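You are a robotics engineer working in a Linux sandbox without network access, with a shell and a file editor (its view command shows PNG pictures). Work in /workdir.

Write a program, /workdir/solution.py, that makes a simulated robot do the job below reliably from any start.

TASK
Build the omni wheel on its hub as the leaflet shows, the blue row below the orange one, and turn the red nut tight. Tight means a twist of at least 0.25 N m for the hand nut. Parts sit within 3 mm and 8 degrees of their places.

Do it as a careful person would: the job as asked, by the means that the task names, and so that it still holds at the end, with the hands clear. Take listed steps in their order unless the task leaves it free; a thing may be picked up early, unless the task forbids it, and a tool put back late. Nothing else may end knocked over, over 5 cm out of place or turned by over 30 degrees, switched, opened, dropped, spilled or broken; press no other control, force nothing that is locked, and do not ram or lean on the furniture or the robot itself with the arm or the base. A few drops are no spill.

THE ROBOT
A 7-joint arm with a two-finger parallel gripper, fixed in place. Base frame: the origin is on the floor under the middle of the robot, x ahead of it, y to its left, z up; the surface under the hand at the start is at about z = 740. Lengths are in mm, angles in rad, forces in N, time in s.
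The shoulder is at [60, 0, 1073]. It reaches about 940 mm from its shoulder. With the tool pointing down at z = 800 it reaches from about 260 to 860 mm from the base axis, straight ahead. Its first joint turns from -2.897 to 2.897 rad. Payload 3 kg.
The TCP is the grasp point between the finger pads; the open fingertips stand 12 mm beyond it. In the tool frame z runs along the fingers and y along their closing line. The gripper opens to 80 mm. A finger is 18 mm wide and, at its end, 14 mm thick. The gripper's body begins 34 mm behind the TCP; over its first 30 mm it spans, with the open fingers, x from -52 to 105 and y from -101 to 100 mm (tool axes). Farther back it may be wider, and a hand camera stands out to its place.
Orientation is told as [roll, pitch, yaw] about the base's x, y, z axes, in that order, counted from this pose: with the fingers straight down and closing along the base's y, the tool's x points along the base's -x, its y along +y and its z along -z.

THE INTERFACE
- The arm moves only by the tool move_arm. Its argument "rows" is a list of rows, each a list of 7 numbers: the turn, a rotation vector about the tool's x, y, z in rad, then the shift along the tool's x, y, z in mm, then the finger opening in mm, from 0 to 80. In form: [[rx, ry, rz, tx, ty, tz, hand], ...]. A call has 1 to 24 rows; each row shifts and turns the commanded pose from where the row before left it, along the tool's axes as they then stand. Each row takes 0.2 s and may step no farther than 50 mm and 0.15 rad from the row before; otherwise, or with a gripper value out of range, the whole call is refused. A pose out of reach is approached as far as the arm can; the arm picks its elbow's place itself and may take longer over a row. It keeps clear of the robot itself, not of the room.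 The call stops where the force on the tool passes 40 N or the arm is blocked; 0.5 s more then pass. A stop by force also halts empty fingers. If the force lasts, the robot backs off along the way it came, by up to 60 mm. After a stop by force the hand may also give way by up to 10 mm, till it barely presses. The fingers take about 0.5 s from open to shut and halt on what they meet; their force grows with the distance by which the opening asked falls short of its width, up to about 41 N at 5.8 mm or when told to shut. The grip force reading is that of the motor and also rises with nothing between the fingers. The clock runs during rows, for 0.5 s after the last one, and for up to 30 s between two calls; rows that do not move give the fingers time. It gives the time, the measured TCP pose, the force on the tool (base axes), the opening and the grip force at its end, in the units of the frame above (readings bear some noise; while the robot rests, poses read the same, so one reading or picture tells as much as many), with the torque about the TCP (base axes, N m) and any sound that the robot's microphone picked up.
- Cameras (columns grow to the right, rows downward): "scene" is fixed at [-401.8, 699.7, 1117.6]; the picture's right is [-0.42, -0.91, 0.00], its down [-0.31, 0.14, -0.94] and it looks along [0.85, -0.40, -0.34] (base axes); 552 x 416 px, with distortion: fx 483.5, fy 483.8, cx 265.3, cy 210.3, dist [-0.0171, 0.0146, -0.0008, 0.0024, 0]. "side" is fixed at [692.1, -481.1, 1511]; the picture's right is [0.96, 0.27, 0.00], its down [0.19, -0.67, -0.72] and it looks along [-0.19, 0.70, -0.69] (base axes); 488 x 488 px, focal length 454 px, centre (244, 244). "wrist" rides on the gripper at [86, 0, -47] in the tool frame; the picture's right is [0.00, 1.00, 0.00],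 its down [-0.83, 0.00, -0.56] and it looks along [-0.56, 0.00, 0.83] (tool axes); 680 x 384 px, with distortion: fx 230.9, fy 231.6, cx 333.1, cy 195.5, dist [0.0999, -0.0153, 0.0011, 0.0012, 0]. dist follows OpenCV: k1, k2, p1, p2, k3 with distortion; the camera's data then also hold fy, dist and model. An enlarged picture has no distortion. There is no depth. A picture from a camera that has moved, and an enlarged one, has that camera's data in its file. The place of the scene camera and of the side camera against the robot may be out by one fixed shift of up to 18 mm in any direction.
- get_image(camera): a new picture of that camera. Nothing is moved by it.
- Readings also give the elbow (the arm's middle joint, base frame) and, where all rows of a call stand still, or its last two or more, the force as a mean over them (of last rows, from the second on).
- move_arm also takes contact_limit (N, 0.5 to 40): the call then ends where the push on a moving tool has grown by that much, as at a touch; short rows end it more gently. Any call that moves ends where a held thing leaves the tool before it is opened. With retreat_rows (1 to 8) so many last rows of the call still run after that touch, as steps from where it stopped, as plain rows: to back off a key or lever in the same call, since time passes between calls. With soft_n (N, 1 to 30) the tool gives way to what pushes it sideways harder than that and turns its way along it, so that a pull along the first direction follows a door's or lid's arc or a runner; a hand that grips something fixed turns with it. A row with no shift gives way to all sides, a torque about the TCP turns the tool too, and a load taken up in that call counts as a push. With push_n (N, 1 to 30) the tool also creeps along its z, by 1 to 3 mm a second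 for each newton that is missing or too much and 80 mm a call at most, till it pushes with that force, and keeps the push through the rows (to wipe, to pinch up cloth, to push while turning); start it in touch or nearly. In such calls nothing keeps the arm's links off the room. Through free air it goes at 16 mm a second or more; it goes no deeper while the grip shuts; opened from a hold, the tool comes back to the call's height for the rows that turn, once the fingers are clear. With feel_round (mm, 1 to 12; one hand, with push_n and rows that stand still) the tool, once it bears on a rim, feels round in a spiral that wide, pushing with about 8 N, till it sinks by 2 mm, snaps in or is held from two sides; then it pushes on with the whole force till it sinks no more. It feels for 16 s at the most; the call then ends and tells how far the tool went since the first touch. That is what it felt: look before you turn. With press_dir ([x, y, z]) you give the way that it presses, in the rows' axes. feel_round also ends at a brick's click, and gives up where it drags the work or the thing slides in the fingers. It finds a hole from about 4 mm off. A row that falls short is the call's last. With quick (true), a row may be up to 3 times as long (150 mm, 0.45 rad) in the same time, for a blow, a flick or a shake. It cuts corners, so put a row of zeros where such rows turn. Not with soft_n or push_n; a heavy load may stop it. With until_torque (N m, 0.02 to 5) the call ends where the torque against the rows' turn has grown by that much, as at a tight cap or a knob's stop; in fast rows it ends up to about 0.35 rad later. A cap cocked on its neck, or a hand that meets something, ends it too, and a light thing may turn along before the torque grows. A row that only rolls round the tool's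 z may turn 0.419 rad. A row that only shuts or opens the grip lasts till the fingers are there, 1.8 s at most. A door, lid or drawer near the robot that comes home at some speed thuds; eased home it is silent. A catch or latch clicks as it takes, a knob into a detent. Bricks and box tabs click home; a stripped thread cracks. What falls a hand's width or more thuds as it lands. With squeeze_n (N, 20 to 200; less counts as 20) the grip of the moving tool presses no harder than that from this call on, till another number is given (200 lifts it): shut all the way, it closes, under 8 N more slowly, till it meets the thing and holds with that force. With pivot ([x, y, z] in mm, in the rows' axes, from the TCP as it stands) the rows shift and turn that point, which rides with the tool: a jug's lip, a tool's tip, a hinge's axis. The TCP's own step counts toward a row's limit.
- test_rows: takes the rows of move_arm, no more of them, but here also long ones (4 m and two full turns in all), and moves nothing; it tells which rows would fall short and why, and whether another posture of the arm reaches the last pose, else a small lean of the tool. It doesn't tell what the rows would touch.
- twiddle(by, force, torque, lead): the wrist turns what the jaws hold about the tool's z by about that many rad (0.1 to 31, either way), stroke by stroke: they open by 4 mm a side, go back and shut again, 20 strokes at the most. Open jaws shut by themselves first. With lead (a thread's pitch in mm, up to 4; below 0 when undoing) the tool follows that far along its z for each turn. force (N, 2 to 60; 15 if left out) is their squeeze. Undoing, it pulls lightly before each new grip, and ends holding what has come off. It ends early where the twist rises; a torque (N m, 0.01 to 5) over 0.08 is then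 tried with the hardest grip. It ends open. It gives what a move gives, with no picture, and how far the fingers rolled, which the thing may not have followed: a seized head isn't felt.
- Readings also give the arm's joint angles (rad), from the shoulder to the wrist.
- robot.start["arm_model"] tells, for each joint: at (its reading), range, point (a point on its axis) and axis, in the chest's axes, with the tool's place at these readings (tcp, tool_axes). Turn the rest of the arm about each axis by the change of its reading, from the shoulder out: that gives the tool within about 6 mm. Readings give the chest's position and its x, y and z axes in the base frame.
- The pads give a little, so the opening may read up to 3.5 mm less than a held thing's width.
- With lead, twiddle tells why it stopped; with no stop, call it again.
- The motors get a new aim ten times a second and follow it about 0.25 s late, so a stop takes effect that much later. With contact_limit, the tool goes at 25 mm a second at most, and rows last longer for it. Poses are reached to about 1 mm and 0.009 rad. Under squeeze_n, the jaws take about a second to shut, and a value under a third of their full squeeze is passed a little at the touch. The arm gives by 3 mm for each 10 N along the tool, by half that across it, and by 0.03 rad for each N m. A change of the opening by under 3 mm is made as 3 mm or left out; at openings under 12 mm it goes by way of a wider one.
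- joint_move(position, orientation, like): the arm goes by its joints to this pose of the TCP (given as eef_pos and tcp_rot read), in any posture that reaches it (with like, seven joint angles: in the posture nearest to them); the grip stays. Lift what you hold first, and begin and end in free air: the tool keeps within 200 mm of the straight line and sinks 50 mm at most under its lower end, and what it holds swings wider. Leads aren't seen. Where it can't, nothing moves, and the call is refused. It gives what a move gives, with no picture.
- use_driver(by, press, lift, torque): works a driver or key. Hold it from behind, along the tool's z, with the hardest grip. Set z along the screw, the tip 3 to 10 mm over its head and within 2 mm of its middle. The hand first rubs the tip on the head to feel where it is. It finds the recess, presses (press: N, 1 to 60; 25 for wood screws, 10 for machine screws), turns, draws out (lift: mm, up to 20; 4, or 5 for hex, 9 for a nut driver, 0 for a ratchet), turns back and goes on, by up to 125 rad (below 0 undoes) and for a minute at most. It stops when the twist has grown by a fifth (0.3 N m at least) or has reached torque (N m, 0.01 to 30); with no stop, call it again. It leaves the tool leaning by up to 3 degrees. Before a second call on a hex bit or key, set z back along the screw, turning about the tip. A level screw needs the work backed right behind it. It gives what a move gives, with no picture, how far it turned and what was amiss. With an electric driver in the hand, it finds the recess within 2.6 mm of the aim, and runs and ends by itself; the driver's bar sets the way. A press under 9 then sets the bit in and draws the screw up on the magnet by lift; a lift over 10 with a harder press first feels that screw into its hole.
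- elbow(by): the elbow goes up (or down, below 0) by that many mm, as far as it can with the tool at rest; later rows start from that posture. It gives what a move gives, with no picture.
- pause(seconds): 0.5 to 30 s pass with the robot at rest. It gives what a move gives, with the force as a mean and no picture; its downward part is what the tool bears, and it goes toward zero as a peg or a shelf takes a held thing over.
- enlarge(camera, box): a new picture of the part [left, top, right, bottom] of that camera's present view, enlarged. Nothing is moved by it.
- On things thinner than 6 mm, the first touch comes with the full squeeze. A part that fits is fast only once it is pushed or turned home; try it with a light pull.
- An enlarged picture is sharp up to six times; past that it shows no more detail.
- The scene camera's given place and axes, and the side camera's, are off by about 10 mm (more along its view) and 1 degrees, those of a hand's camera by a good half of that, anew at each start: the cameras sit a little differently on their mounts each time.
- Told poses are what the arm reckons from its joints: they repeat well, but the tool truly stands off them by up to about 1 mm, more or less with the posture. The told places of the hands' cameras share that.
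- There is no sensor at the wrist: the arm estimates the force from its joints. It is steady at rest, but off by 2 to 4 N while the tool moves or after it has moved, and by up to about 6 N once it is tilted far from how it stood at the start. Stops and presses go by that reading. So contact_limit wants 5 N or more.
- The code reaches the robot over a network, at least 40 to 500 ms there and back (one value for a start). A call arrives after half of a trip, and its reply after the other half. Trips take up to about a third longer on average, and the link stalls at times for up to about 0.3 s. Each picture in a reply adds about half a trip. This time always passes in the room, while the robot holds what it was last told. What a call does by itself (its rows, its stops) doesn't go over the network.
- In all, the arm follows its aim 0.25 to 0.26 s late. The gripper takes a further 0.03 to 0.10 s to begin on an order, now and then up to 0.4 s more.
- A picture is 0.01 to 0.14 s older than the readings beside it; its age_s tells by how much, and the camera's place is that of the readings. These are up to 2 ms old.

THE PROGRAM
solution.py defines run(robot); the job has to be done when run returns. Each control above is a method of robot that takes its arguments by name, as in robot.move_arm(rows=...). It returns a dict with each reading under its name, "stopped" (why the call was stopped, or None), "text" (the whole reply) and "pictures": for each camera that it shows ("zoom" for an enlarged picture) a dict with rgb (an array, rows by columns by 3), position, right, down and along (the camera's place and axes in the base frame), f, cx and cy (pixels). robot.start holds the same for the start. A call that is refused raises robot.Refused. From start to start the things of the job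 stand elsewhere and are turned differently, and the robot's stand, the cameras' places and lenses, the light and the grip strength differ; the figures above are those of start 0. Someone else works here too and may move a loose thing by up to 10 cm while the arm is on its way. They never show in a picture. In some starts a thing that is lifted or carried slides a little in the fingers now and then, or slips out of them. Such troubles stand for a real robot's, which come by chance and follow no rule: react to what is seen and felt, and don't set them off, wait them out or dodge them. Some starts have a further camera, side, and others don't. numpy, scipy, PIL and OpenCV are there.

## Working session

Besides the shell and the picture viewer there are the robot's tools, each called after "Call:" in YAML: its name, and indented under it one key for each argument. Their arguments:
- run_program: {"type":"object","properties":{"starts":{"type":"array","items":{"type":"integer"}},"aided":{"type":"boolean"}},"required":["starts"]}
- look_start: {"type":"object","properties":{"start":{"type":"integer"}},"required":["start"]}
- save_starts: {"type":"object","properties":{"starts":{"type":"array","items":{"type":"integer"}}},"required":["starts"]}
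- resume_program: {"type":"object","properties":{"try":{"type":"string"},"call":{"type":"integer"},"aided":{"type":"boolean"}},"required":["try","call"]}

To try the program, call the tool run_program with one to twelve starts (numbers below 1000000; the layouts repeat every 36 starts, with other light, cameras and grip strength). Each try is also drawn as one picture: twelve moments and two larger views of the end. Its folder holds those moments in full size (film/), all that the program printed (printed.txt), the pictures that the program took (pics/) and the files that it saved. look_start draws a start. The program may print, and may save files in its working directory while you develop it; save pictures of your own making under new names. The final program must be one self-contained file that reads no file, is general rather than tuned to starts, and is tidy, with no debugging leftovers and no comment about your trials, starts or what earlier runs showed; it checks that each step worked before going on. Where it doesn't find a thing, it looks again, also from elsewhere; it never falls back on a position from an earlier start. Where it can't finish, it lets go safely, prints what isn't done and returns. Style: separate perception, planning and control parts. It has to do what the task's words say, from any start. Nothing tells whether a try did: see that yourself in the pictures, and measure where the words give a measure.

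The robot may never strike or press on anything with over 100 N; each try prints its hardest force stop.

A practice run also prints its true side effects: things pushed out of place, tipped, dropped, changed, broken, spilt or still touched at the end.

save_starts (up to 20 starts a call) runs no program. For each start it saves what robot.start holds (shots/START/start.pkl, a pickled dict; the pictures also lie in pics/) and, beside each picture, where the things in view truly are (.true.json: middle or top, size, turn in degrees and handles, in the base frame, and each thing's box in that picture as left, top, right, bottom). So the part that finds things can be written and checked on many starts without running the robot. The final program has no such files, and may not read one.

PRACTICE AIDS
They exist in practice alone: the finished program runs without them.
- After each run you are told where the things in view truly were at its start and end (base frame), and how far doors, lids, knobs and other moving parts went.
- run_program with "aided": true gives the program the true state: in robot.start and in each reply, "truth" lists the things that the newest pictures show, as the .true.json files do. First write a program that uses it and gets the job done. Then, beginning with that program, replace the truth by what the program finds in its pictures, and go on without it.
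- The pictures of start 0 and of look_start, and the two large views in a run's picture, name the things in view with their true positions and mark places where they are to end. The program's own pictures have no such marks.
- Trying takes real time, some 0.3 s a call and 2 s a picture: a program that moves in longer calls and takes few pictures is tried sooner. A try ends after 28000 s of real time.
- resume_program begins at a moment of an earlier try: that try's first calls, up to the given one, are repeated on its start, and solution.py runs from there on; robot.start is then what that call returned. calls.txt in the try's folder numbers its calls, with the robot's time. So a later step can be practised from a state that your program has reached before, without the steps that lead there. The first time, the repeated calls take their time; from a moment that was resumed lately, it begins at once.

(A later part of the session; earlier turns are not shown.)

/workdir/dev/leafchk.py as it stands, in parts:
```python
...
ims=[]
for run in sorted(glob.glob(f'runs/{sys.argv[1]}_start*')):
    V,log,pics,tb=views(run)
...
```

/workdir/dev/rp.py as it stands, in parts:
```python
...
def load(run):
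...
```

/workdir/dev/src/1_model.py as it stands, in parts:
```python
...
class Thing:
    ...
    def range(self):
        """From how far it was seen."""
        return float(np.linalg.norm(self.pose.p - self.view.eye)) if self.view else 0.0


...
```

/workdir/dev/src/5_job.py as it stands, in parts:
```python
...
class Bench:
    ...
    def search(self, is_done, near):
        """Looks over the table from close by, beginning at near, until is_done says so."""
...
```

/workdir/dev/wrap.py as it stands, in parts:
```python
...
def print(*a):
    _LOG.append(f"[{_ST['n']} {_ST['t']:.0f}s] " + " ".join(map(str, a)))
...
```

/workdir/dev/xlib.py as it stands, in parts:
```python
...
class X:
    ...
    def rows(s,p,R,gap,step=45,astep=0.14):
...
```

```bash
cd /workdir; ls runs/039_start350 | head; ls runs/039_start350/film; cat runs/039_start350/printed.txt; wc -l runs/039_start350/calls.txt; sed -n '440,520p' runs/039_start350/calls.txt | tr '\n' ';' | cut -c1-2500; ls runs/039_start350/pics | grep png | tr '\n' ' ' | cut -c1-3500
```

```text
calls.txt
film
film.png
pics
printed.txt
solution.py
00_0s.png
01_25s.png
02_68s.png
03_108s.png
04_138s.png
05_174s.png
06_227s.png
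07_286s.png
08_356s.png
09_442s.png
10_576s.png
11_711s.png
Trying again: a move was cut short (stopped in row 7: the held thing left the tool; the commanded pose is now the measured one).
Stopped at the orange row's rollers: the part can't be found.
Not done: the orange row's rollers, the orange cover, the red nut.
606 runs/039_start350/calls.txt
440 530.7 s move_arm;441 531.9 s move_arm;442 533.4 s move_arm;443 533.5 s enlarge;444 533.8 s test_rows;445 537.4 s move_arm;446 537.5 s enlarge;447 538.7 s move_arm;448 539.7 s move_arm;449 540.7 s move_arm;450 540.8 s enlarge;451 541.9 s move_arm;452 543.1 s move_arm;453 544.5 s move_arm;454 544.6 s enlarge;455 544.8 s test_rows;456 547.6 s move_arm;457 547.7 s get_image;458 548.1 s test_rows;459 549.5 s move_arm;460 549.6 s enlarge;461 550.9 s move_arm;462 552.9 s move_arm;463 554.1 s move_arm;464 555.5 s move_arm;465 555.6 s enlarge;466 555.8 s test_rows;467 558.8 s move_arm;468 558.9 s enlarge;469 560.0 s move_arm;470 561.0 s move_arm;471 561.0 s enlarge;472 562.1 s move_arm;473 563.3 s move_arm;474 564.9 s move_arm;475 565.0 s enlarge;476 565.2 s test_rows;477 568.5 s move_arm;478 568.6 s get_image;479 569.1 s test_rows;480 570.5 s move_arm;481 570.6 s enlarge;482 571.9 s move_arm;483 573.9 s move_arm;484 575.1 s move_arm;485 576.5 s move_arm;486 576.6 s enlarge;487 576.8 s test_rows;488 580.6 s move_arm;489 580.7 s enlarge;490 581.7 s move_arm;491 582.7 s move_arm;492 583.7 s move_arm;493 584.7 s move_arm;494 584.8 s enlarge;495 585.9 s move_arm;496 587.1 s move_arm;497 588.7 s move_arm;498 588.8 s enlarge;499 589.0 s test_rows;500 592.1 s move_arm;501 592.2 s get_image;502 592.6 s test_rows;503 594.0 s move_arm;504 594.1 s enlarge;505 595.4 s move_arm;506 597.4 s move_arm;507 598.6 s move_arm;508 600.0 s move_arm;509 600.1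 s enlarge;510 600.3 s test_rows;511 604.9 s move_arm;512 605.0 s enlarge;513 606.1 s move_arm;514 607.2 s move_arm;515 608.2 s move_arm;516 609.2 s move_arm;517 609.3 s enlarge;518 610.4 s move_arm;519 611.5 s move_arm;520 613.0 s move_arm;
000_scene.png 000_side.png 000_wrist.png 002_wrist.png 005_wrist.png 007_wrist.png 010_wrist.png 014_wrist.png 015_zoom.png 020_wrist.png 021_zoom.png 024_wrist.png 025_zoom.png 030_wrist.png 031_zoom.png 035_wrist.png 036_zoom.png 041_wrist.png 042_zoom.png 045_zoom.png 050_zoom.png 059_wrist.png 060_zoom.png 064_zoom.png 068_wrist.png 071_wrist.png 075_wrist.png 079_wrist.png 082_zoom.png 096_wrist.png 100_wrist.png 103_zoom.png 118_wrist.png 121_wrist.png 125_zoom.png 128_wrist.png 131_wrist.png 134_zoom.png 149_wrist.png 152_wrist.png 156_zoom.png 161_zoom.png 170_zoom.png 181_zoom.png 185_zoom.png 188_wrist.png 191_zoom.png 196_zoom.png 200_zoom.png 205_zoom.png 209_zoom.png 212_wrist.png 216_zoom.png 221_zoom.png 224_zoom.png 231_zoom.png 235_zoom.png 238_wrist.png 241_zoom.png 247_zoom.png 250_zoom.png 253_zoom.png 257_zoom.png 260_wrist.png 264_zoom.png 270_zoom.png 279_zoom.png 283_zoom.png 287_zoom.png 290_wrist.png 293_zoom.png 299_zoom.png 302_zoom.png 307_zoom.png 311_zoom.png 314_wrist.png 318_zoom.png 324_zoom.png 327_zoom.png 331_zoom.png 335_zoom.png 339_zoom.png 342_zoom.png 345_wrist.png 348_zoom.png 353_zoom.png 357_zoom.png 369_zoom.png 372_zoom.png 376_wrist.png 379_zoom.png 385_zoom.png 388_zoom.png 401_zoom.png 404_zoom.png 407_wrist.png 410_zoom.png 416_zoom.png 420_zoom.png 424_zoom.png 428_zoom.png 431_wrist.png 434_zoom.png 440_zoom.png 448_wrist.png 451_zoom.png 454_zoom.png 457_wrist.png 460_zoom.png 473_wrist.png 476_wrist.png 479_zoom.png 484_zoom.png 487_zoom.png 491_zoom.png 495_zoom.png 499_wrist.png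 502_zoom.png 507_zoom.png 510_zoom.png 513_zoom.png 517_zoom.png 520_wrist.png 523_zoom.png 529_zoom.png 532_zoom.png 537_zoom.png 541_zoom.png 544_wrist.png 547_zoom.png 552_zoom.png 555_zoom.png 561_zoom.png 565_zoom.png 568_wrist.png 571_wrist.png 574_wrist.png 577_wrist.png 580_wrist.png 583_wrist.png 586_wrist.png 589_wrist.png 593_wrist.png 597_wrist.png 600_wrist.png 604_wrist.png 608_wrist.png 613_wrist.png 616_wrist.png 619_wrist.png 622_wrist.png 625_wrist.png 628_wrist.png 631_wrist.png 634_wrist.png 637_wrist.png 640_wrist.png 643_wrist.png 646_wrist.png 649_wrist.png 652_wrist.png 
```

View /workdir/runs/039_start350/film.png

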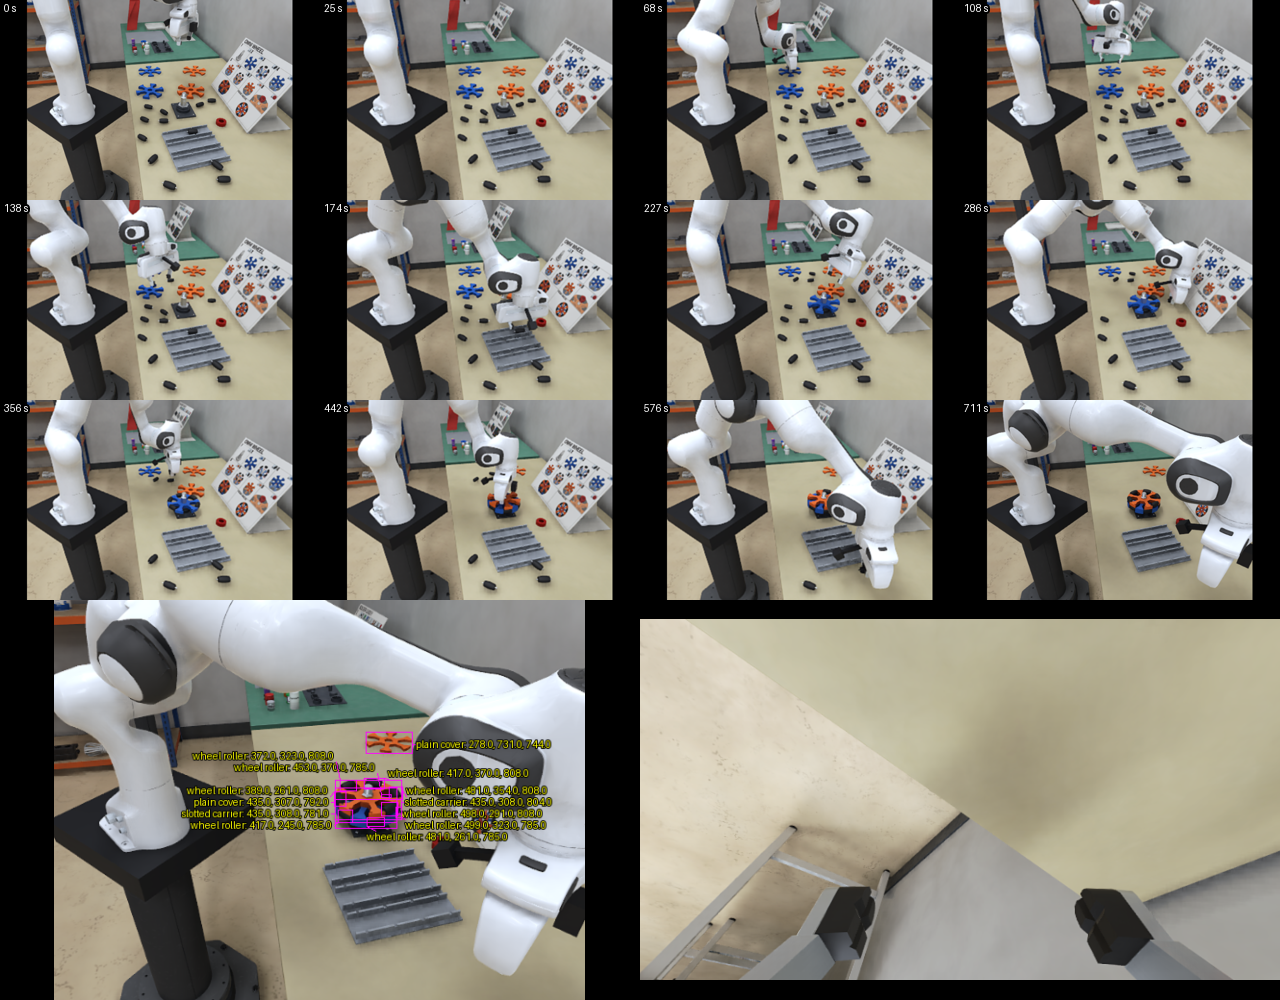

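```bash
cd /workdir && python - <<'E'
import cv2,json,numpy as np,glob
d='runs/039_start350/pics/'
fs=['431_wrist','434_zoom','440_zoom','448_wrist','451_zoom','454_zoom','457_wrist','460_zoom','473_wrist']
ims=[]
for f in fs:
    im=cv2.imread(d+f+'.png');im=cv2.resize(im,(510,288));cv2.putText(im,f,(5,20),0,0.7,(0,255,0),2);ims.append(im)
    j=json.load(open(d+f+'.json'));print(f,np.round(j['position']),np.round(j['along'],2))
cv2.imwrite('dev/m.png',np.vstack([np.hstack(ims[i:i+3]) for i in (0,3,6)]))
E
sed -n '385,425p' runs/039_start350/calls.txt | tr '\n' ';'
```

```text
431_wrist [ 486. -126.  969.] [ 0.04  0.56 -0.83]
434_zoom [ 497. -111.  851.] [ 0.04  0.55 -0.83]
440_zoom [ 495. -113.  849.] [ 0.04  0.57 -0.82]
448_wrist [ 485.  154. 1019.] [-0.07  0.18 -0.98]
451_zoom [ 454.  220. 1000.] [-0.18  0.53 -0.83]
454_zoom [ 424.  309. 1020.] [ 0.1   0.14 -0.98]
457_wrist [603. 118. 968.] [ 0.53 -0.18 -0.83]
460_zoom [614. 102. 854.] [ 0.53 -0.17 -0.83]
473_wrist [322. 454. 968.] [ 0.46  0.32 -0.83]
385 470.4 s enlarge;386 471.4 s move_arm;387 472.6 s move_arm;388 474.0 s move_arm;389 474.1 s enlarge;390 474.3 s test_rows;391 476.9 s move_arm;392 477.0 s get_image;393 477.9 s test_rows;394 479.3 s move_arm;395 479.4 s enlarge;396 480.7 s move_arm;397 481.7 s move_arm;398 483.7 s move_arm;399 484.9 s move_arm;400 486.3 s move_arm;401 486.4 s enlarge;402 486.6 s test_rows;403 488.7 s move_arm;404 489.7 s move_arm;405 491.1 s move_arm;406 491.1 s test_rows;407 492.6 s move_arm;408 492.6 s get_image;409 493.6 s test_rows;410 494.9 s move_arm;411 495.1 s enlarge;412 495.2 s test_rows;413 497.6 s move_arm;414 497.7 s enlarge;415 500.5 s test_rows;416 503.7 s move_arm;417 503.8 s get_image;418 504.7 s test_rows;419 506.1 s move_arm;420 506.1 s enlarge;421 507.5 s move_arm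;422 509.5 s move_arm;423 510.7 s move_arm;424 512.1 s move_arm;425 513.5 s test_rows;
```

View /workdir/dev/m.png

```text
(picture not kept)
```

```bash
cd /workdir && grep -n "def plan_route" -B45 -A45 dev/src/3_planning.py; cat dev/t_slips.py
```

```text
434-    vector = to_rotvec(a.R.T @ b.R)
435-    count = int(np.ceil(max(1, np.linalg.norm(b.p - a.p) / step, np.linalg.norm(vector) / turn)))
436-    return [Pose(a.p + (b.p - a.p) * t, a.R @ from_rotvec(vector * t))
437-            for t in np.arange(1, count + 1) / count]
438-
439-
440-def sweep(a, b):
441-    """Waypoints from a to b that keep the arm at ease and the last joint within its range."""
442-    twists = [Posture.behind(pose).twist for pose in (a, b)]
443-    leans = [rot("z", -bearing(pose.p) - twist) @ pose.R for pose, twist in zip((a, b), twists)]
444-    turn = bearing(b.p) + twists[1] - bearing(a.p) - twists[0]
445-    count = int(np.ceil(max(1, np.linalg.norm(b.p - a.p) / 140, abs(turn) / 0.55)))
446-    change = to_rotvec(leans[0].T @ leans[1])
447-    poses = []
448-    for t in np.arange(1, count) / count:
449-        p = a.p + (b.p - a.p) * t
450-        yaw = bearing(p) + twists[0] + (twists[1] - twists[0]) * t
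451-        poses.append(at_ease(Pose(p, rot("z", yaw) @ leans[0] @ from_rotvec(change * t))))
452-    return poses + [b]
453-
454-
455-def tool_by_joints(start, angles):
456-    """The tool's pose at these joint angles, by the robot's own model of its arm."""
457-    model = start["arm_model"]
458-    pose = Pose(start["chest position"], np.transpose(start["chest axes"]))
459-    for angle, at, point, axis in zip(angles, model["at"], model["point"], model["axis"]):
460-        turn = from_rotvec(unit(np.array(axis)) * (angle - at))
461-        pose = pose @ Pose(point - turn @ point, turn)
462-    return pose @ Pose(model["tcp"], np.transpose(model["tool_axes"]))
463-
464-
465-def plan_unwinding(scene, start, angles, opening, load):
466-    """Joint angles that lead to the plain posture high over the bench; None if blocked."""
467-    room, here = Room(scene), tool_by_joints(start, angles)
468-    twist = np.clip(angles[4] + angles[6], -2.8, 1.3)
469-    for aside, shoulder, elbow in itertools.product((0, 0.4, -0.4), (-0.3, -0.7), (2.3, 2.0, 2.6)):
470-        plain = [bearing(here.p) + aside, shoulder, 0, elbow, 0, np.pi - shoulder - elbow, twist]
471-        path = np.linspace(angles, plain, 31)
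472-        tools = [tool_by_joints(start, q) for q in path[1:]]
473-        if all(tool.p[2] > here.p[2] - 30 and room.slack(tool, opening, load, 15.0) > 14
474-               for tool in tools):
475-            return path[6::6]
476-    return None
477-
478-
479:def plan_route(scene, start, goal, opening, load=None):
480-    """Waypoints from start to goal: up, across as low as is clear, and down; None if blocked."""
481-    room = Room(scene)
482-    slack = functools.partial(room.slack, opening=opening, load=load, enough=15.0)
483-    at_ends = min(slack(start), slack(goal), 3.0) - 1.0
484-    heights = 0, 75, 105, 135, 170, 220, 280, 350, 420
485-    for wanted, height in itertools.product((14.0, 5.0), heights):
486-        a, b = (pose if pose.p[2] >= scene.table + height else
487-                at_ease(pose.raised(scene.table + height - pose.p[2])) for pose in (start, goal))
488-        across = sweep(a, b)
489-        crossing = [pose for c, d in zip([a] + across, across) for pose in between(c, d, 20, 0.15)]
490-        upright_parts = between(start, a, 15, 1) + between(b, goal, 15, 1)
491-        high_enough = min(a.p[2], b.p[2]) > scene.table + 50
492-        if high_enough and all(slack(pose) > wanted for pose in crossing) and all(
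493-                slack(pose) > at_ends for pose in upright_parts):
494-            return [a] * (a is not start) + across + [goal] * (b is not goal)
495-    return None
import glob,re,pickle,numpy as np
n=0;ns=0
for run in sorted(glob.glob('runs/0[0-9][0-9]_start*')):
    try: log=open(run+'/log.txt').read().split('\n');c=pickle.load(open(run+'/check.pkl','rb'))
    except Exception: continue
    if not c: continue
    hub=list(c.values())[-1]['fix'][2][1];full=any('STEP 8' in l for l in log);n+=full;had=False
    for i,l in enumerate(log):
        if 'stop: ' in l and 'left the tool' in l:
            p=np.array(eval(re.search(r'\[[-\d., ]+\]',l[l.index('stop:'):]).group(0)))
            prev=[x for x in log[:i] if ' measured ' in x][-1]
            src=np.array(re.search(r'\[([-\d. ]+)\]',prev[prev.index('measured'):]).group(1).split(),float)
            d=p-hub;a=np.degrees(np.arctan2(d[1],d[0])-np.arctan2(hub[1],hub[0]-60))
            print(run[5:],l.split(']')[0][1:].split()[0],prev.split()[3],f"from {np.linalg.norm((src-hub)[:2]):.0f} at r {np.hypot(*d[:2]):.0f} a {(a+180)%360-180:.0f} z {p[2]-741:.0f}");had=True
    ns+=had
print(n,ns)
```

```bash
cd /workdir && python dev/t_slips.py; r=$(grep -l "left the tool" runs/029_start*/log.txt | head -1); echo $r; grep -n -B3 -A8 "left the tool" $r | cut -c1-200 | head -40; cat dev/wrap.py | head -120
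```

```text
014_start11 87 roller from 92 at r 94 a 66 z 76
014_start11 168 roller from 171 at r 85 a 102 z 104
014_start5 76 blueCarrier from 228 at r 177 a 136 z 135
019_start0 331 orangeCarrier from 205 at r 204 a 87 z 61
019_start27 494 roller from 180 at r 181 a 63 z 62
019_start5 605 orangeCover from 427 at r 219 a 88 z 118
019_start6 566 nut from 463 at r 456 a -75 z 62
022_start18 58 roller from 110 at r 138 a 51 z 105
022_start24 318 orangeCarrier from 236 at r 236 a 63 z 61
026_start285 335 orangeCarrier from 203 at r 124 a 71 z 136
026_start285 450 roller from 412 at r 296 a -73 z 105
027_start23 183 roller from 129 at r 131 a -47 z 62
027_start281 279 roller from 399 at r 343 a -116 z 105
028_start259 90 nut from 439 at r 439 a -104 z 60
029_start324 99 roller from 157 at r 152 a 8 z 75
029_start324 324 blueCover from 410 at r 2 a 57 z 135
029_start326 523 roller from 157 at r 157 a 126 z 61
029_start326 624 nut from 411 at r 122 a -96 z 116
029_start328 97 blueCarrier from 235 at r 235 a 127 z 60
029_start328 456 orangeCarrier from 192 at r 192 a 69 z 61
029_start330 354 orangeCarrier from 231 at r 232 a 67 z 61
029_start330 459 roller from 397 at r 99 a -112 z 135
029_start333 96 roller from 85 at r 305 a 103 z 74
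035_start328 10 blueCover from 431 at r 432 a 98 z 59
036_start338 215 roller from 218 at r 137 a -149 z 104
036_start338 445 roller from 361 at r 362 a -128 z 61
036_start338 595 orangeCover from 441 at r 372 a 72 z 109
036_start338 642 nut from 435 at r 402 a -106 z 79
037_start340 211 roller from 153 at r 68 a 81 z 105
037_start340 258 roller from 251 at r 185 a -133 z 105
037_start340 311 roller from 309 at r 232 a 109 z 105
59 20
runs/029_start324/log.txt
17-[93 154s]  measured roller [613.8 420.9 751.5] yaw 7.3 tilt 0.2 q 0.89
18-[95 157s]   feel short 0.8 [613.6 419.3 759.4] [-0.7, 0.7, 0.9]
19-[97 160s]  picked final=True gap 19.5 open 34 tilt 8 hand [ 0.  -1.2  8.4] yaw 180
20:[99 161s]   stop: stopped in row 4: the held thing left the tool; the commanded pose is now the measured one [617.2, 411.0, 815.8] [-1.8, 1.6, 0.8] 0.0
21:[99 161s] Trying again: a move was cut short (stopped in row 4: the held thing left the tool; the commanded pose is now the measured one).
22-[110 172s]  measured False roller [601.2 150.9 755.5] yaw 47.9 tilt 0.1 q 0.82 fit 0.10
23-[113 174s]  gone
24-[119 180s]  measured roller [634.1 193.8 755.7] yaw 53.4 tilt 0.5 q 0.78
25-[121 183s]   feel short 0.7 [634.  193.2 762.1] [-1.2, -0.5, 0.0]
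26-[123 187s]  picked final=False gap 48.4 open 62 tilt 1 hand [0. 0. 6.] yaw 82
27-[126 193s]   feel short 0.6 [686.4 308.2 758.9] [-1.0, -1.1, 0.8]
28-[128 196s]  released roller [686.1 308.  752.5] yaw 134.8 tilt 0.3 q 0.00
29-[131 197s] stock orangeCarrier [398. 482. 740.] 0.95; roller [588. 236. 751.] 1.00; blueCover [181. 559. 740.] 0.96; orangeCover [384. 723. 740.] 0.81; blueCarrier [269. 333. 740.] 0.97; roller [37
--
112-[319 403s]   feel short 0.8 [181.1 559.8 755.5] [-1.4, 0.4, -0.4]
113-[321 406s]  picked final=True gap 57.0 open 74 tilt 0 hand [ 0.   0.  14.5] yaw -150
114-[322 406s]   held [-0.  -0.3 15. ] moved [-0.6 -0.3 -0.2] turn [-0.2 -0.4 -0.7] q 0.84
115:[324 411s]   stop: stopped in row 11: the held thing left the tool; the commanded pose is now the measured on [505.5, 309.4, 875.7] [-1.4, 1.3, -0.1] 0.0
116:[324 411s] Trying again: a move was cut short (stopped in row 11: the held thing left the tool; the commanded pose is now the measured one).
117-[334 419s] ONHUB blueCover [505.8 307.8 780. ] yaw 75.7 tilt 0.1 q 0.21 dz -8.1 dyaw -0.1
118-[412 528s] Stopped at the blue cover: the part can't be found.
119-[412 528s] Not done: the blue cover, the orange carrier, the orange row's rollers, the orange cover, the red nut.
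120-[412 528s] cpu 92


# ---- development wrapper ----
import pickle as _pk, traceback as _tb, time as _tm
np.set_printoptions(linewidth=200, suppress=True, precision=1)
_LOG, _REC, _ST = [], [], dict(n=0, t=0.0)
_print = print
def print(*a):
    _LOG.append(f"[{_ST['n']} {_ST['t']:.0f}s] " + " ".join(map(str, a)))
def _f(t):
    if t is None: return "None"
    return f"{_name(t.shape)} {t.pose.p} yaw {t.pose.yaw/DEG:.1f} tilt {t.pose.tilt/DEG:.1f} q {t.quality:.2f}"
def _name(s):
    for n, x in (("roller", ROLLER), ("heldroller", HELD_ROLLER), ("nut", NUT), ("hub", HUB), ("base", HUB_BASE), ("rack", RACK)):
        if s is x: return n
    return s.shade + ("Carrier" if s.height > 10 else "Cover")
class _Spy:
    def __init__(s, robot):
        s._r, s.start, s.Refused = robot, robot.start, robot.Refused
        for p in s.start["pictures"].values(): p["n"] = 0
    def __getattr__(s, name):
        def call(**k):
            try: r = getattr(s._r, name)(**k)
            except s.Refused as e:
                _REC.append((name, k, str(e))); print("REFUSED", name, e); raise
            _ST["n"] += 1; _ST["t"] = r.get("t", _ST["t"])
            for p in r.get("pictures", {}).values(): p["n"] = _ST["n"]
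            _REC.append((name, k, {a: ({c: {x: y for x, y in p.items() if x != "rgb"} for c, p in b.items()} if a == "pictures" else b) for a, b in r.items()}))
            if r.get("stopped"): print("  stop:", r["stopped"][:90], r["eef_pos"], r["ft_force"], r["finger_gap"])
            if name == "test_rows" and "short" in r["text"]: print("  test:", r["text"][:130])
            if "sound" in r: print("  sound:", r["sound"])
            return r
        return call
def _spy(owner, name, fmt):
    old = owner[name] if isinstance(owner, dict) else getattr(owner, name)
    def new(*a, **k):
        r = old(*a, **k)
        m = fmt(r, *a, **k)
        if m: print(m)
        return r
    if isinstance(owner, dict): owner[name] = new
    else: setattr(owner, name, new)
_G = globals()
_spy(_G, "calibrate", lambda r, c, u, t=None: f"calib {len(u)} {_f(r)} err {c.error.p} {1000*to_rotvec(c.error.R)} res {max(np.abs(x.pose.p-r.pose.p).max() for x in u):.1f} colour {c.table_colour}")
_spy(_G, "find_leaflet", lambda r, *a: f"leaflet {r and r.corners[:3].ravel()}")
_spy(_G, "locate_hub", lambda r, b, v: f"{_f(r)} | {_f(b)}")
_spy(_G, "spot_rack", lambda r, *a: _f(r))
_spy(_G, "locate_held", lambda r, h, v: f"  held {r.pose.p} moved {r.pose.p-h.pose.p} turn {to_rotvec(r.pose.R@h.pose.R.T)/DEG} q {r.quality:.2f}")
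_spy(Bench, "measure", lambda r, s, t, v: f" measured {r} {_f(t)} fit {_ST['fit'].quality:.2f}" if not r else f" measured {_f(t)}")
_spy(Bench, "pick", lambda r, s, t: " gone" if not r else f" picked final={s.grasp.final} gap {s.arm.gap} open {s.grasp.opening:.0f} tilt {s.arm.pose.tilt/DEG:.0f} hand {s.grasp.hand.p} yaw {s.grasp.hand.yaw/DEG:.0f}")
_spy(Bench, "release", lambda r, s, sp: f" released {_f(r)}")
_spy(Assembly, "clear_hub", lambda r, s: "stock " + "; ".join(f"{_name(t.shape)} {t.pose.p.round()} {t.quality:.2f}" for t in s.scene.loose))
_spy(_G, "locate_on_hub", lambda r, sh, pl, v, sc: f"ONHUB {_f(r)} dz {r.pose.p[2]-pl.p[2]:.1f} dyaw {wrap(r.pose.yaw-pl.yaw,SECTOR)/DEG:.1f}")
_spy(_G, "spot_strays", lambda r, *a: "strays " + "; ".join(map(_f, r)))
_spy(_G, "is_pushed_down", lambda r, c, p, v: f"  {'MISS' if r else 'in'} dz {((_ST['fit'].pose@c.pose.inv()).apply(p)-p)[2]:.1f} q {_ST['fit'].quality:.2f} kin {(Pose(p, min((roller_seat(c,k) for k in range(6)), key=lambda s: np.linalg.norm(s.p-p)).R).inv()@_ST['b'].carried().pose).p}")
_spy(Bench, "__init__", lambda r, s, a: _ST.update(b=s))
_spy(Bench, "unwind", lambda r, s: f"UNWIND {s.arm.reading['joint angles']}")
_spy(Arm, "twist", lambda r, s, *k: f"TWIST {r} {s.reading['moment']} {s.reading['tcp_rot']} {s.gap} {s.reading['grip_force']}")
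_spy(Arm, "spin", lambda r, s, *k: f"TWIDDLE {s.reading['fingers rolled']} {r} {s.pose.p} {s.reading['moment']} {s.reading['joint angles']}")
_spy(Arm, "feel_round", lambda r, s, *k: f"FEELROUND {s.pose.p} {s.reading['text'].split('chest axes')[1][60:]!r}")
_spy(Arm, "feel", lambda r, s, *k: f"  feel short {r:.1f} {s.pose.p} {s.reading['ft_force']}")
_spy(_G, "fit_pose", lambda r, *a, **k: _ST.update(fit=r))
_spy(Assembly, "remeasure", lambda r, s, *a: f"  carrier {s.plates[-1].pose.p} {s.plates[-1].pose.yaw/DEG:.2f} q {_ST['fit'].quality:.2f}")
_spy(_G, "is_seated", lambda r, c, k, v: f"SEAT {k} {r} off {(roller_seat(c,k).inv()@_ST['fit'].pose).p} axle {(roller_seat(c,k).inv()@_ST['fit'].pose).R[1,0]/DEG:.1f} q {_ST['fit'].quality:.2f}")
_spy(_G, "holds_pins", lambda r, c, k, v: None if r else f"NOPINS {k}")
_spy(_G, "spot_fallen", lambda r, *a: f"FALLEN {_f(r)}")
_spy(Arm, "press", lambda r, s, f: f"press {r} {s.pose.p} {s.reading['ft_force']}")
_SHAPES = {_name(s): s for s in (ROLLER, NUT, HUB, HUB_BASE, RACK, *CARRIER.values(), *COVER.values())}
_CHECK = {}
def _pack(t): return t and (_name(t.shape), t.pose.p, t.pose.R, t.quality)
def _unpack(t): return t and Thing(_SHAPES[t[0]], Pose(t[1], t[2]), t[3])
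def _snap(a, step):
    s, c = a.scene, a.arm.camera
    _CHECK[_ST["n"]] = dict(step=step, error=(c.error.p, c.error.R), colour=c.table_colour, table=s.table, leaflet=s.leaflet and s.leaflet.corners,
        fix=[_pack(t) for t in (s.rack, s.base, s.hub)], loose=[_pack(t) for t in s.loose], mounted=[_pack(t) for t in s.mounted], landmarks=list(s.landmarks),
        plates=[s.mounted.index(t) for t in a.plates], row={k: s.mounted.index(t) for k, t in a.row.items()})
_steps = Assembly.steps
def _wrapped_steps(a):
    steps, first = _steps(a), 0
    if "RESUME" in _G:
        d, s, c = RESUME, a.scene, a.arm.camera
        c.error, c.table_colour, s.table, s.leaflet = Pose(*d["error"]), d["colour"], d["table"], d["leaflet"] is not None and Solid(d["leaflet"]) or None
        s.rack, s.base, s.hub = map(_unpack, d["fix"]); s.loose, s.mounted, s.landmarks = list(map(_unpack, d["loose"])), list(map(_unpack, d["mounted"])), d["landmarks"]
        a.plates, a.row, first = [s.mounted[i] for i in d["plates"]], {k: s.mounted[i] for k, i in d["row"].items()}, d["step"]
        a.arm.opening = a.arm.gap
        print(f"calib 0 resumed [0 0 {s.table}] err {c.error.p} {1000*to_rotvec(c.error.R)} colour {c.table_colour}")
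    def wrapped(i, name, step):
        def go():
            if i: _snap(a, i)
            print("STEP", i, name, f"cpu {_tm.process_time():.0f}"); step()
        return name, go
    return [wrapped(i, *s) for i, s in enumerate(steps)][first:]
Assembly.steps = _wrapped_steps
_run = run
def run(robot):
    t0 = _tm.process_time()
    if "RESUME" in _G and "REPLAY" not in _G: robot.start["pictures"] = robot.get_image(camera="wrist")["pictures"]
    try: _run(_Spy(robot))
    except Exception: print(_tb.format_exc())
    print(f"cpu {_tm.process_time()-t0:.0f}")
    if "REPLAY" not in _G:
        open("log.txt", "w").write("\n".join(_LOG) + "\n")
        _pk.dump(({a: b for a, b in robot.start.items()}, _REC), open("rec.pkl", "wb"))
        _pk.dump(_CHECK, open("check.pkl", "wb"))
        _print("\n".join(l[-300:] for l in _LOG if "Trying" in l or "Stopped" in l or "Trace" in l or "built" in l)[-500:])
```

```bash
cd /workdir && cat > dev/t_roll.py <<'E'
import glob,re,pickle,numpy as np
vec=lambda s:np.array(re.search(r'\[([-\d., ]+)\]',s).group(1).replace(',',' ').split(),float)
for run in sorted(glob.glob('runs/0[0-9][0-9]_start*')):
    try: log=open(run+'/log.txt').read().split('\n');c=pickle.load(open(run+'/check.pkl','rb'));rec=pickle.load(open(run+'/rec.pkl','rb'))[1]
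    except Exception: continue
    if not c: continue
    rec=[r for r in rec if isinstance(r[2],dict)]
    for i,l in enumerate(log):
        if 'stop: ' in l and 'left the tool' in l:
            n=int(l[1:].split()[0]);p=vec(l[l.index('stop:'):])
            prev=[x for x in log[:i] if ' measured ' in x][-1]
            if 'roller' not in prev: continue
            src=vec(prev[prev.index('measured'):])
            row=int(re.search(r'row (\d+)',l).group(1));rows=np.array(rec[n-1][1]['rows'])
            sp=[round(np.linalg.norm(r[3:6])) for r in rows[max(0,row-4):row]]
            before=[d for k,d in c.items() if k<=n]
            known=[t[1] for t in (before[-1] if before else list(c.values())[0])['loose'] if t[0]=='roller']
            known+=[vec(x[x.index('released'):]) for x in log if 'released roller' in x]
            later=[vec(x[x.index('measured'):]) for x in log[i:] if 'measured roller' in x]
            new=[q for q in later if min(np.linalg.norm((q-k)[:2]) for k in known)>15 or np.linalg.norm((q-src)[:2])<15]
            print(run[5:],n,'src',src.round(),'stop',p.round(),'rows',sp,'->',[(q.round().tolist(),round(np.linalg.norm((q-p)[:2]))) for q in new[:2]])
E
python dev/t_roll.py
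```

```text
014_start11 87 src [716. -30. 751.] stop [669.  44. 817.] rows [14, 34, 34, 34] -> [([697.0, -6.0, 752.0], 57)]
014_start11 168 src [568. 122. 751.] stop [613.  45. 845.] rows [18, 18, 18, 18] -> []
019_start27 494 src [464. 553. 751.] stop [464. 554. 803.] rows [15, 15, 15, 0] -> [([464.0, 553.0, 752.0], 1)]
022_start18 58 src [513. 385. 752.] stop [434. 446. 846.] rows [43, 35, 35, 35] -> [([482.0, 419.0, 752.0], 55), ([477.0, 384.0, 752.0], 75)]
026_start285 450 src [788. 277. 752.] stop [673. 301. 846.] rows [19, 19, 19, 19] -> [([703.0, 292.0, 752.0], 31)]
027_start23 183 src [529. 337. 752.] stop [530. 338. 803.] rows [15, 15, 15, 0] -> [([528.0, 337.0, 752.0], 2)]
027_start281 279 src [608.  -7. 752.] stop [588.  46. 846.] rows [17, 17, 17, 17] -> []
029_start324 99 src [614. 421. 752.] stop [617. 411. 816.] rows [11, 3, 3, 3] -> [([634.0, 194.0, 756.0], 218), ([615.0, 419.0, 752.0], 8)]
029_start326 523 src [279. 460. 752.] stop [278. 459. 802.] rows [15, 15, 15, 0] -> [([277.0, 460.0, 752.0], 1)]
029_start330 459 src [768.  89. 752.] stop [572. 320. 876.] rows [37, 37, 37, 37] -> []
029_start333 96 src [539. 385. 750.] stop [281. 515. 815.] rows [37, 37, 37, 37] -> [([329.0, 445.0, 760.0], 85), ([794.0, 308.0, 750.0], 553)]
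036_start338 215 src [342. 161. 751.] stop [346. 242. 845.] rows [13, 13, 13, 15] -> [([349.0, 222.0, 751.0], 20), ([313.0, 218.0, 752.0], 40)]
036_start338 445 src [449.  27. 751.] stop [449.  26. 802.] rows [15, 15, 15, 0] -> [([449.0, 27.0, 752.0], 1), ([313.0, 218.0, 752.0], 234)]
037_start340 211 src [ 604. -120.  752.] stop [492.  26. 846.] rows [37, 37, 37, 37] -> [([274.0, -232.0, 752.0], 337), ([420.0, 192.0, 752.0], 180)]
037_start340 258 src [ 305. -224.  751.] stop [ 337. -162.  846.] rows [5, 5, 5, 5] -> [([274.0, -232.0, 752.0], 93), ([420.0, 192.0, 752.0], 364)]
037_start340 311 src [422. 265. 751.] stop [420. 186. 846.] rows [43, 28, 28, 28] -> [([420.0, 192.0, 752.0], 6)]
```

```bash
cd /workdir && cat > dev/ends.py <<'E'
import cv2,glob,sys,numpy as np,re
ims=[]
for d in sorted(glob.glob(f'runs/{sys.argv[1]}_start*')):
    f=sorted(glob.glob(d+'/pics/*_zoom.png'))[-2]
    im=cv2.imread(f);h,w=im.shape[:2];im=cv2.resize(im[:,(w-h)//2-20:(w+h)//2+20] if w>h+40 else im,(250,226))
    e=cv2.imread(sorted(glob.glob(d+'/film/*.png'))[-1]);e=cv2.resize(e,(300,226))
    t=np.hstack([im,e]);cv2.putText(t,d[-3:],(5,20),0,0.7,(0,255,0),2);ims.append(t)
while len(ims)%3: ims.append(ims[0]*0)
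cv2.imwrite('dev/m.png',np.vstack([np.hstack(ims[i:i+3]) for i in range(0,len(ims),3)]))
E
python dev/ends.py 039
```

```text
(no output)
```

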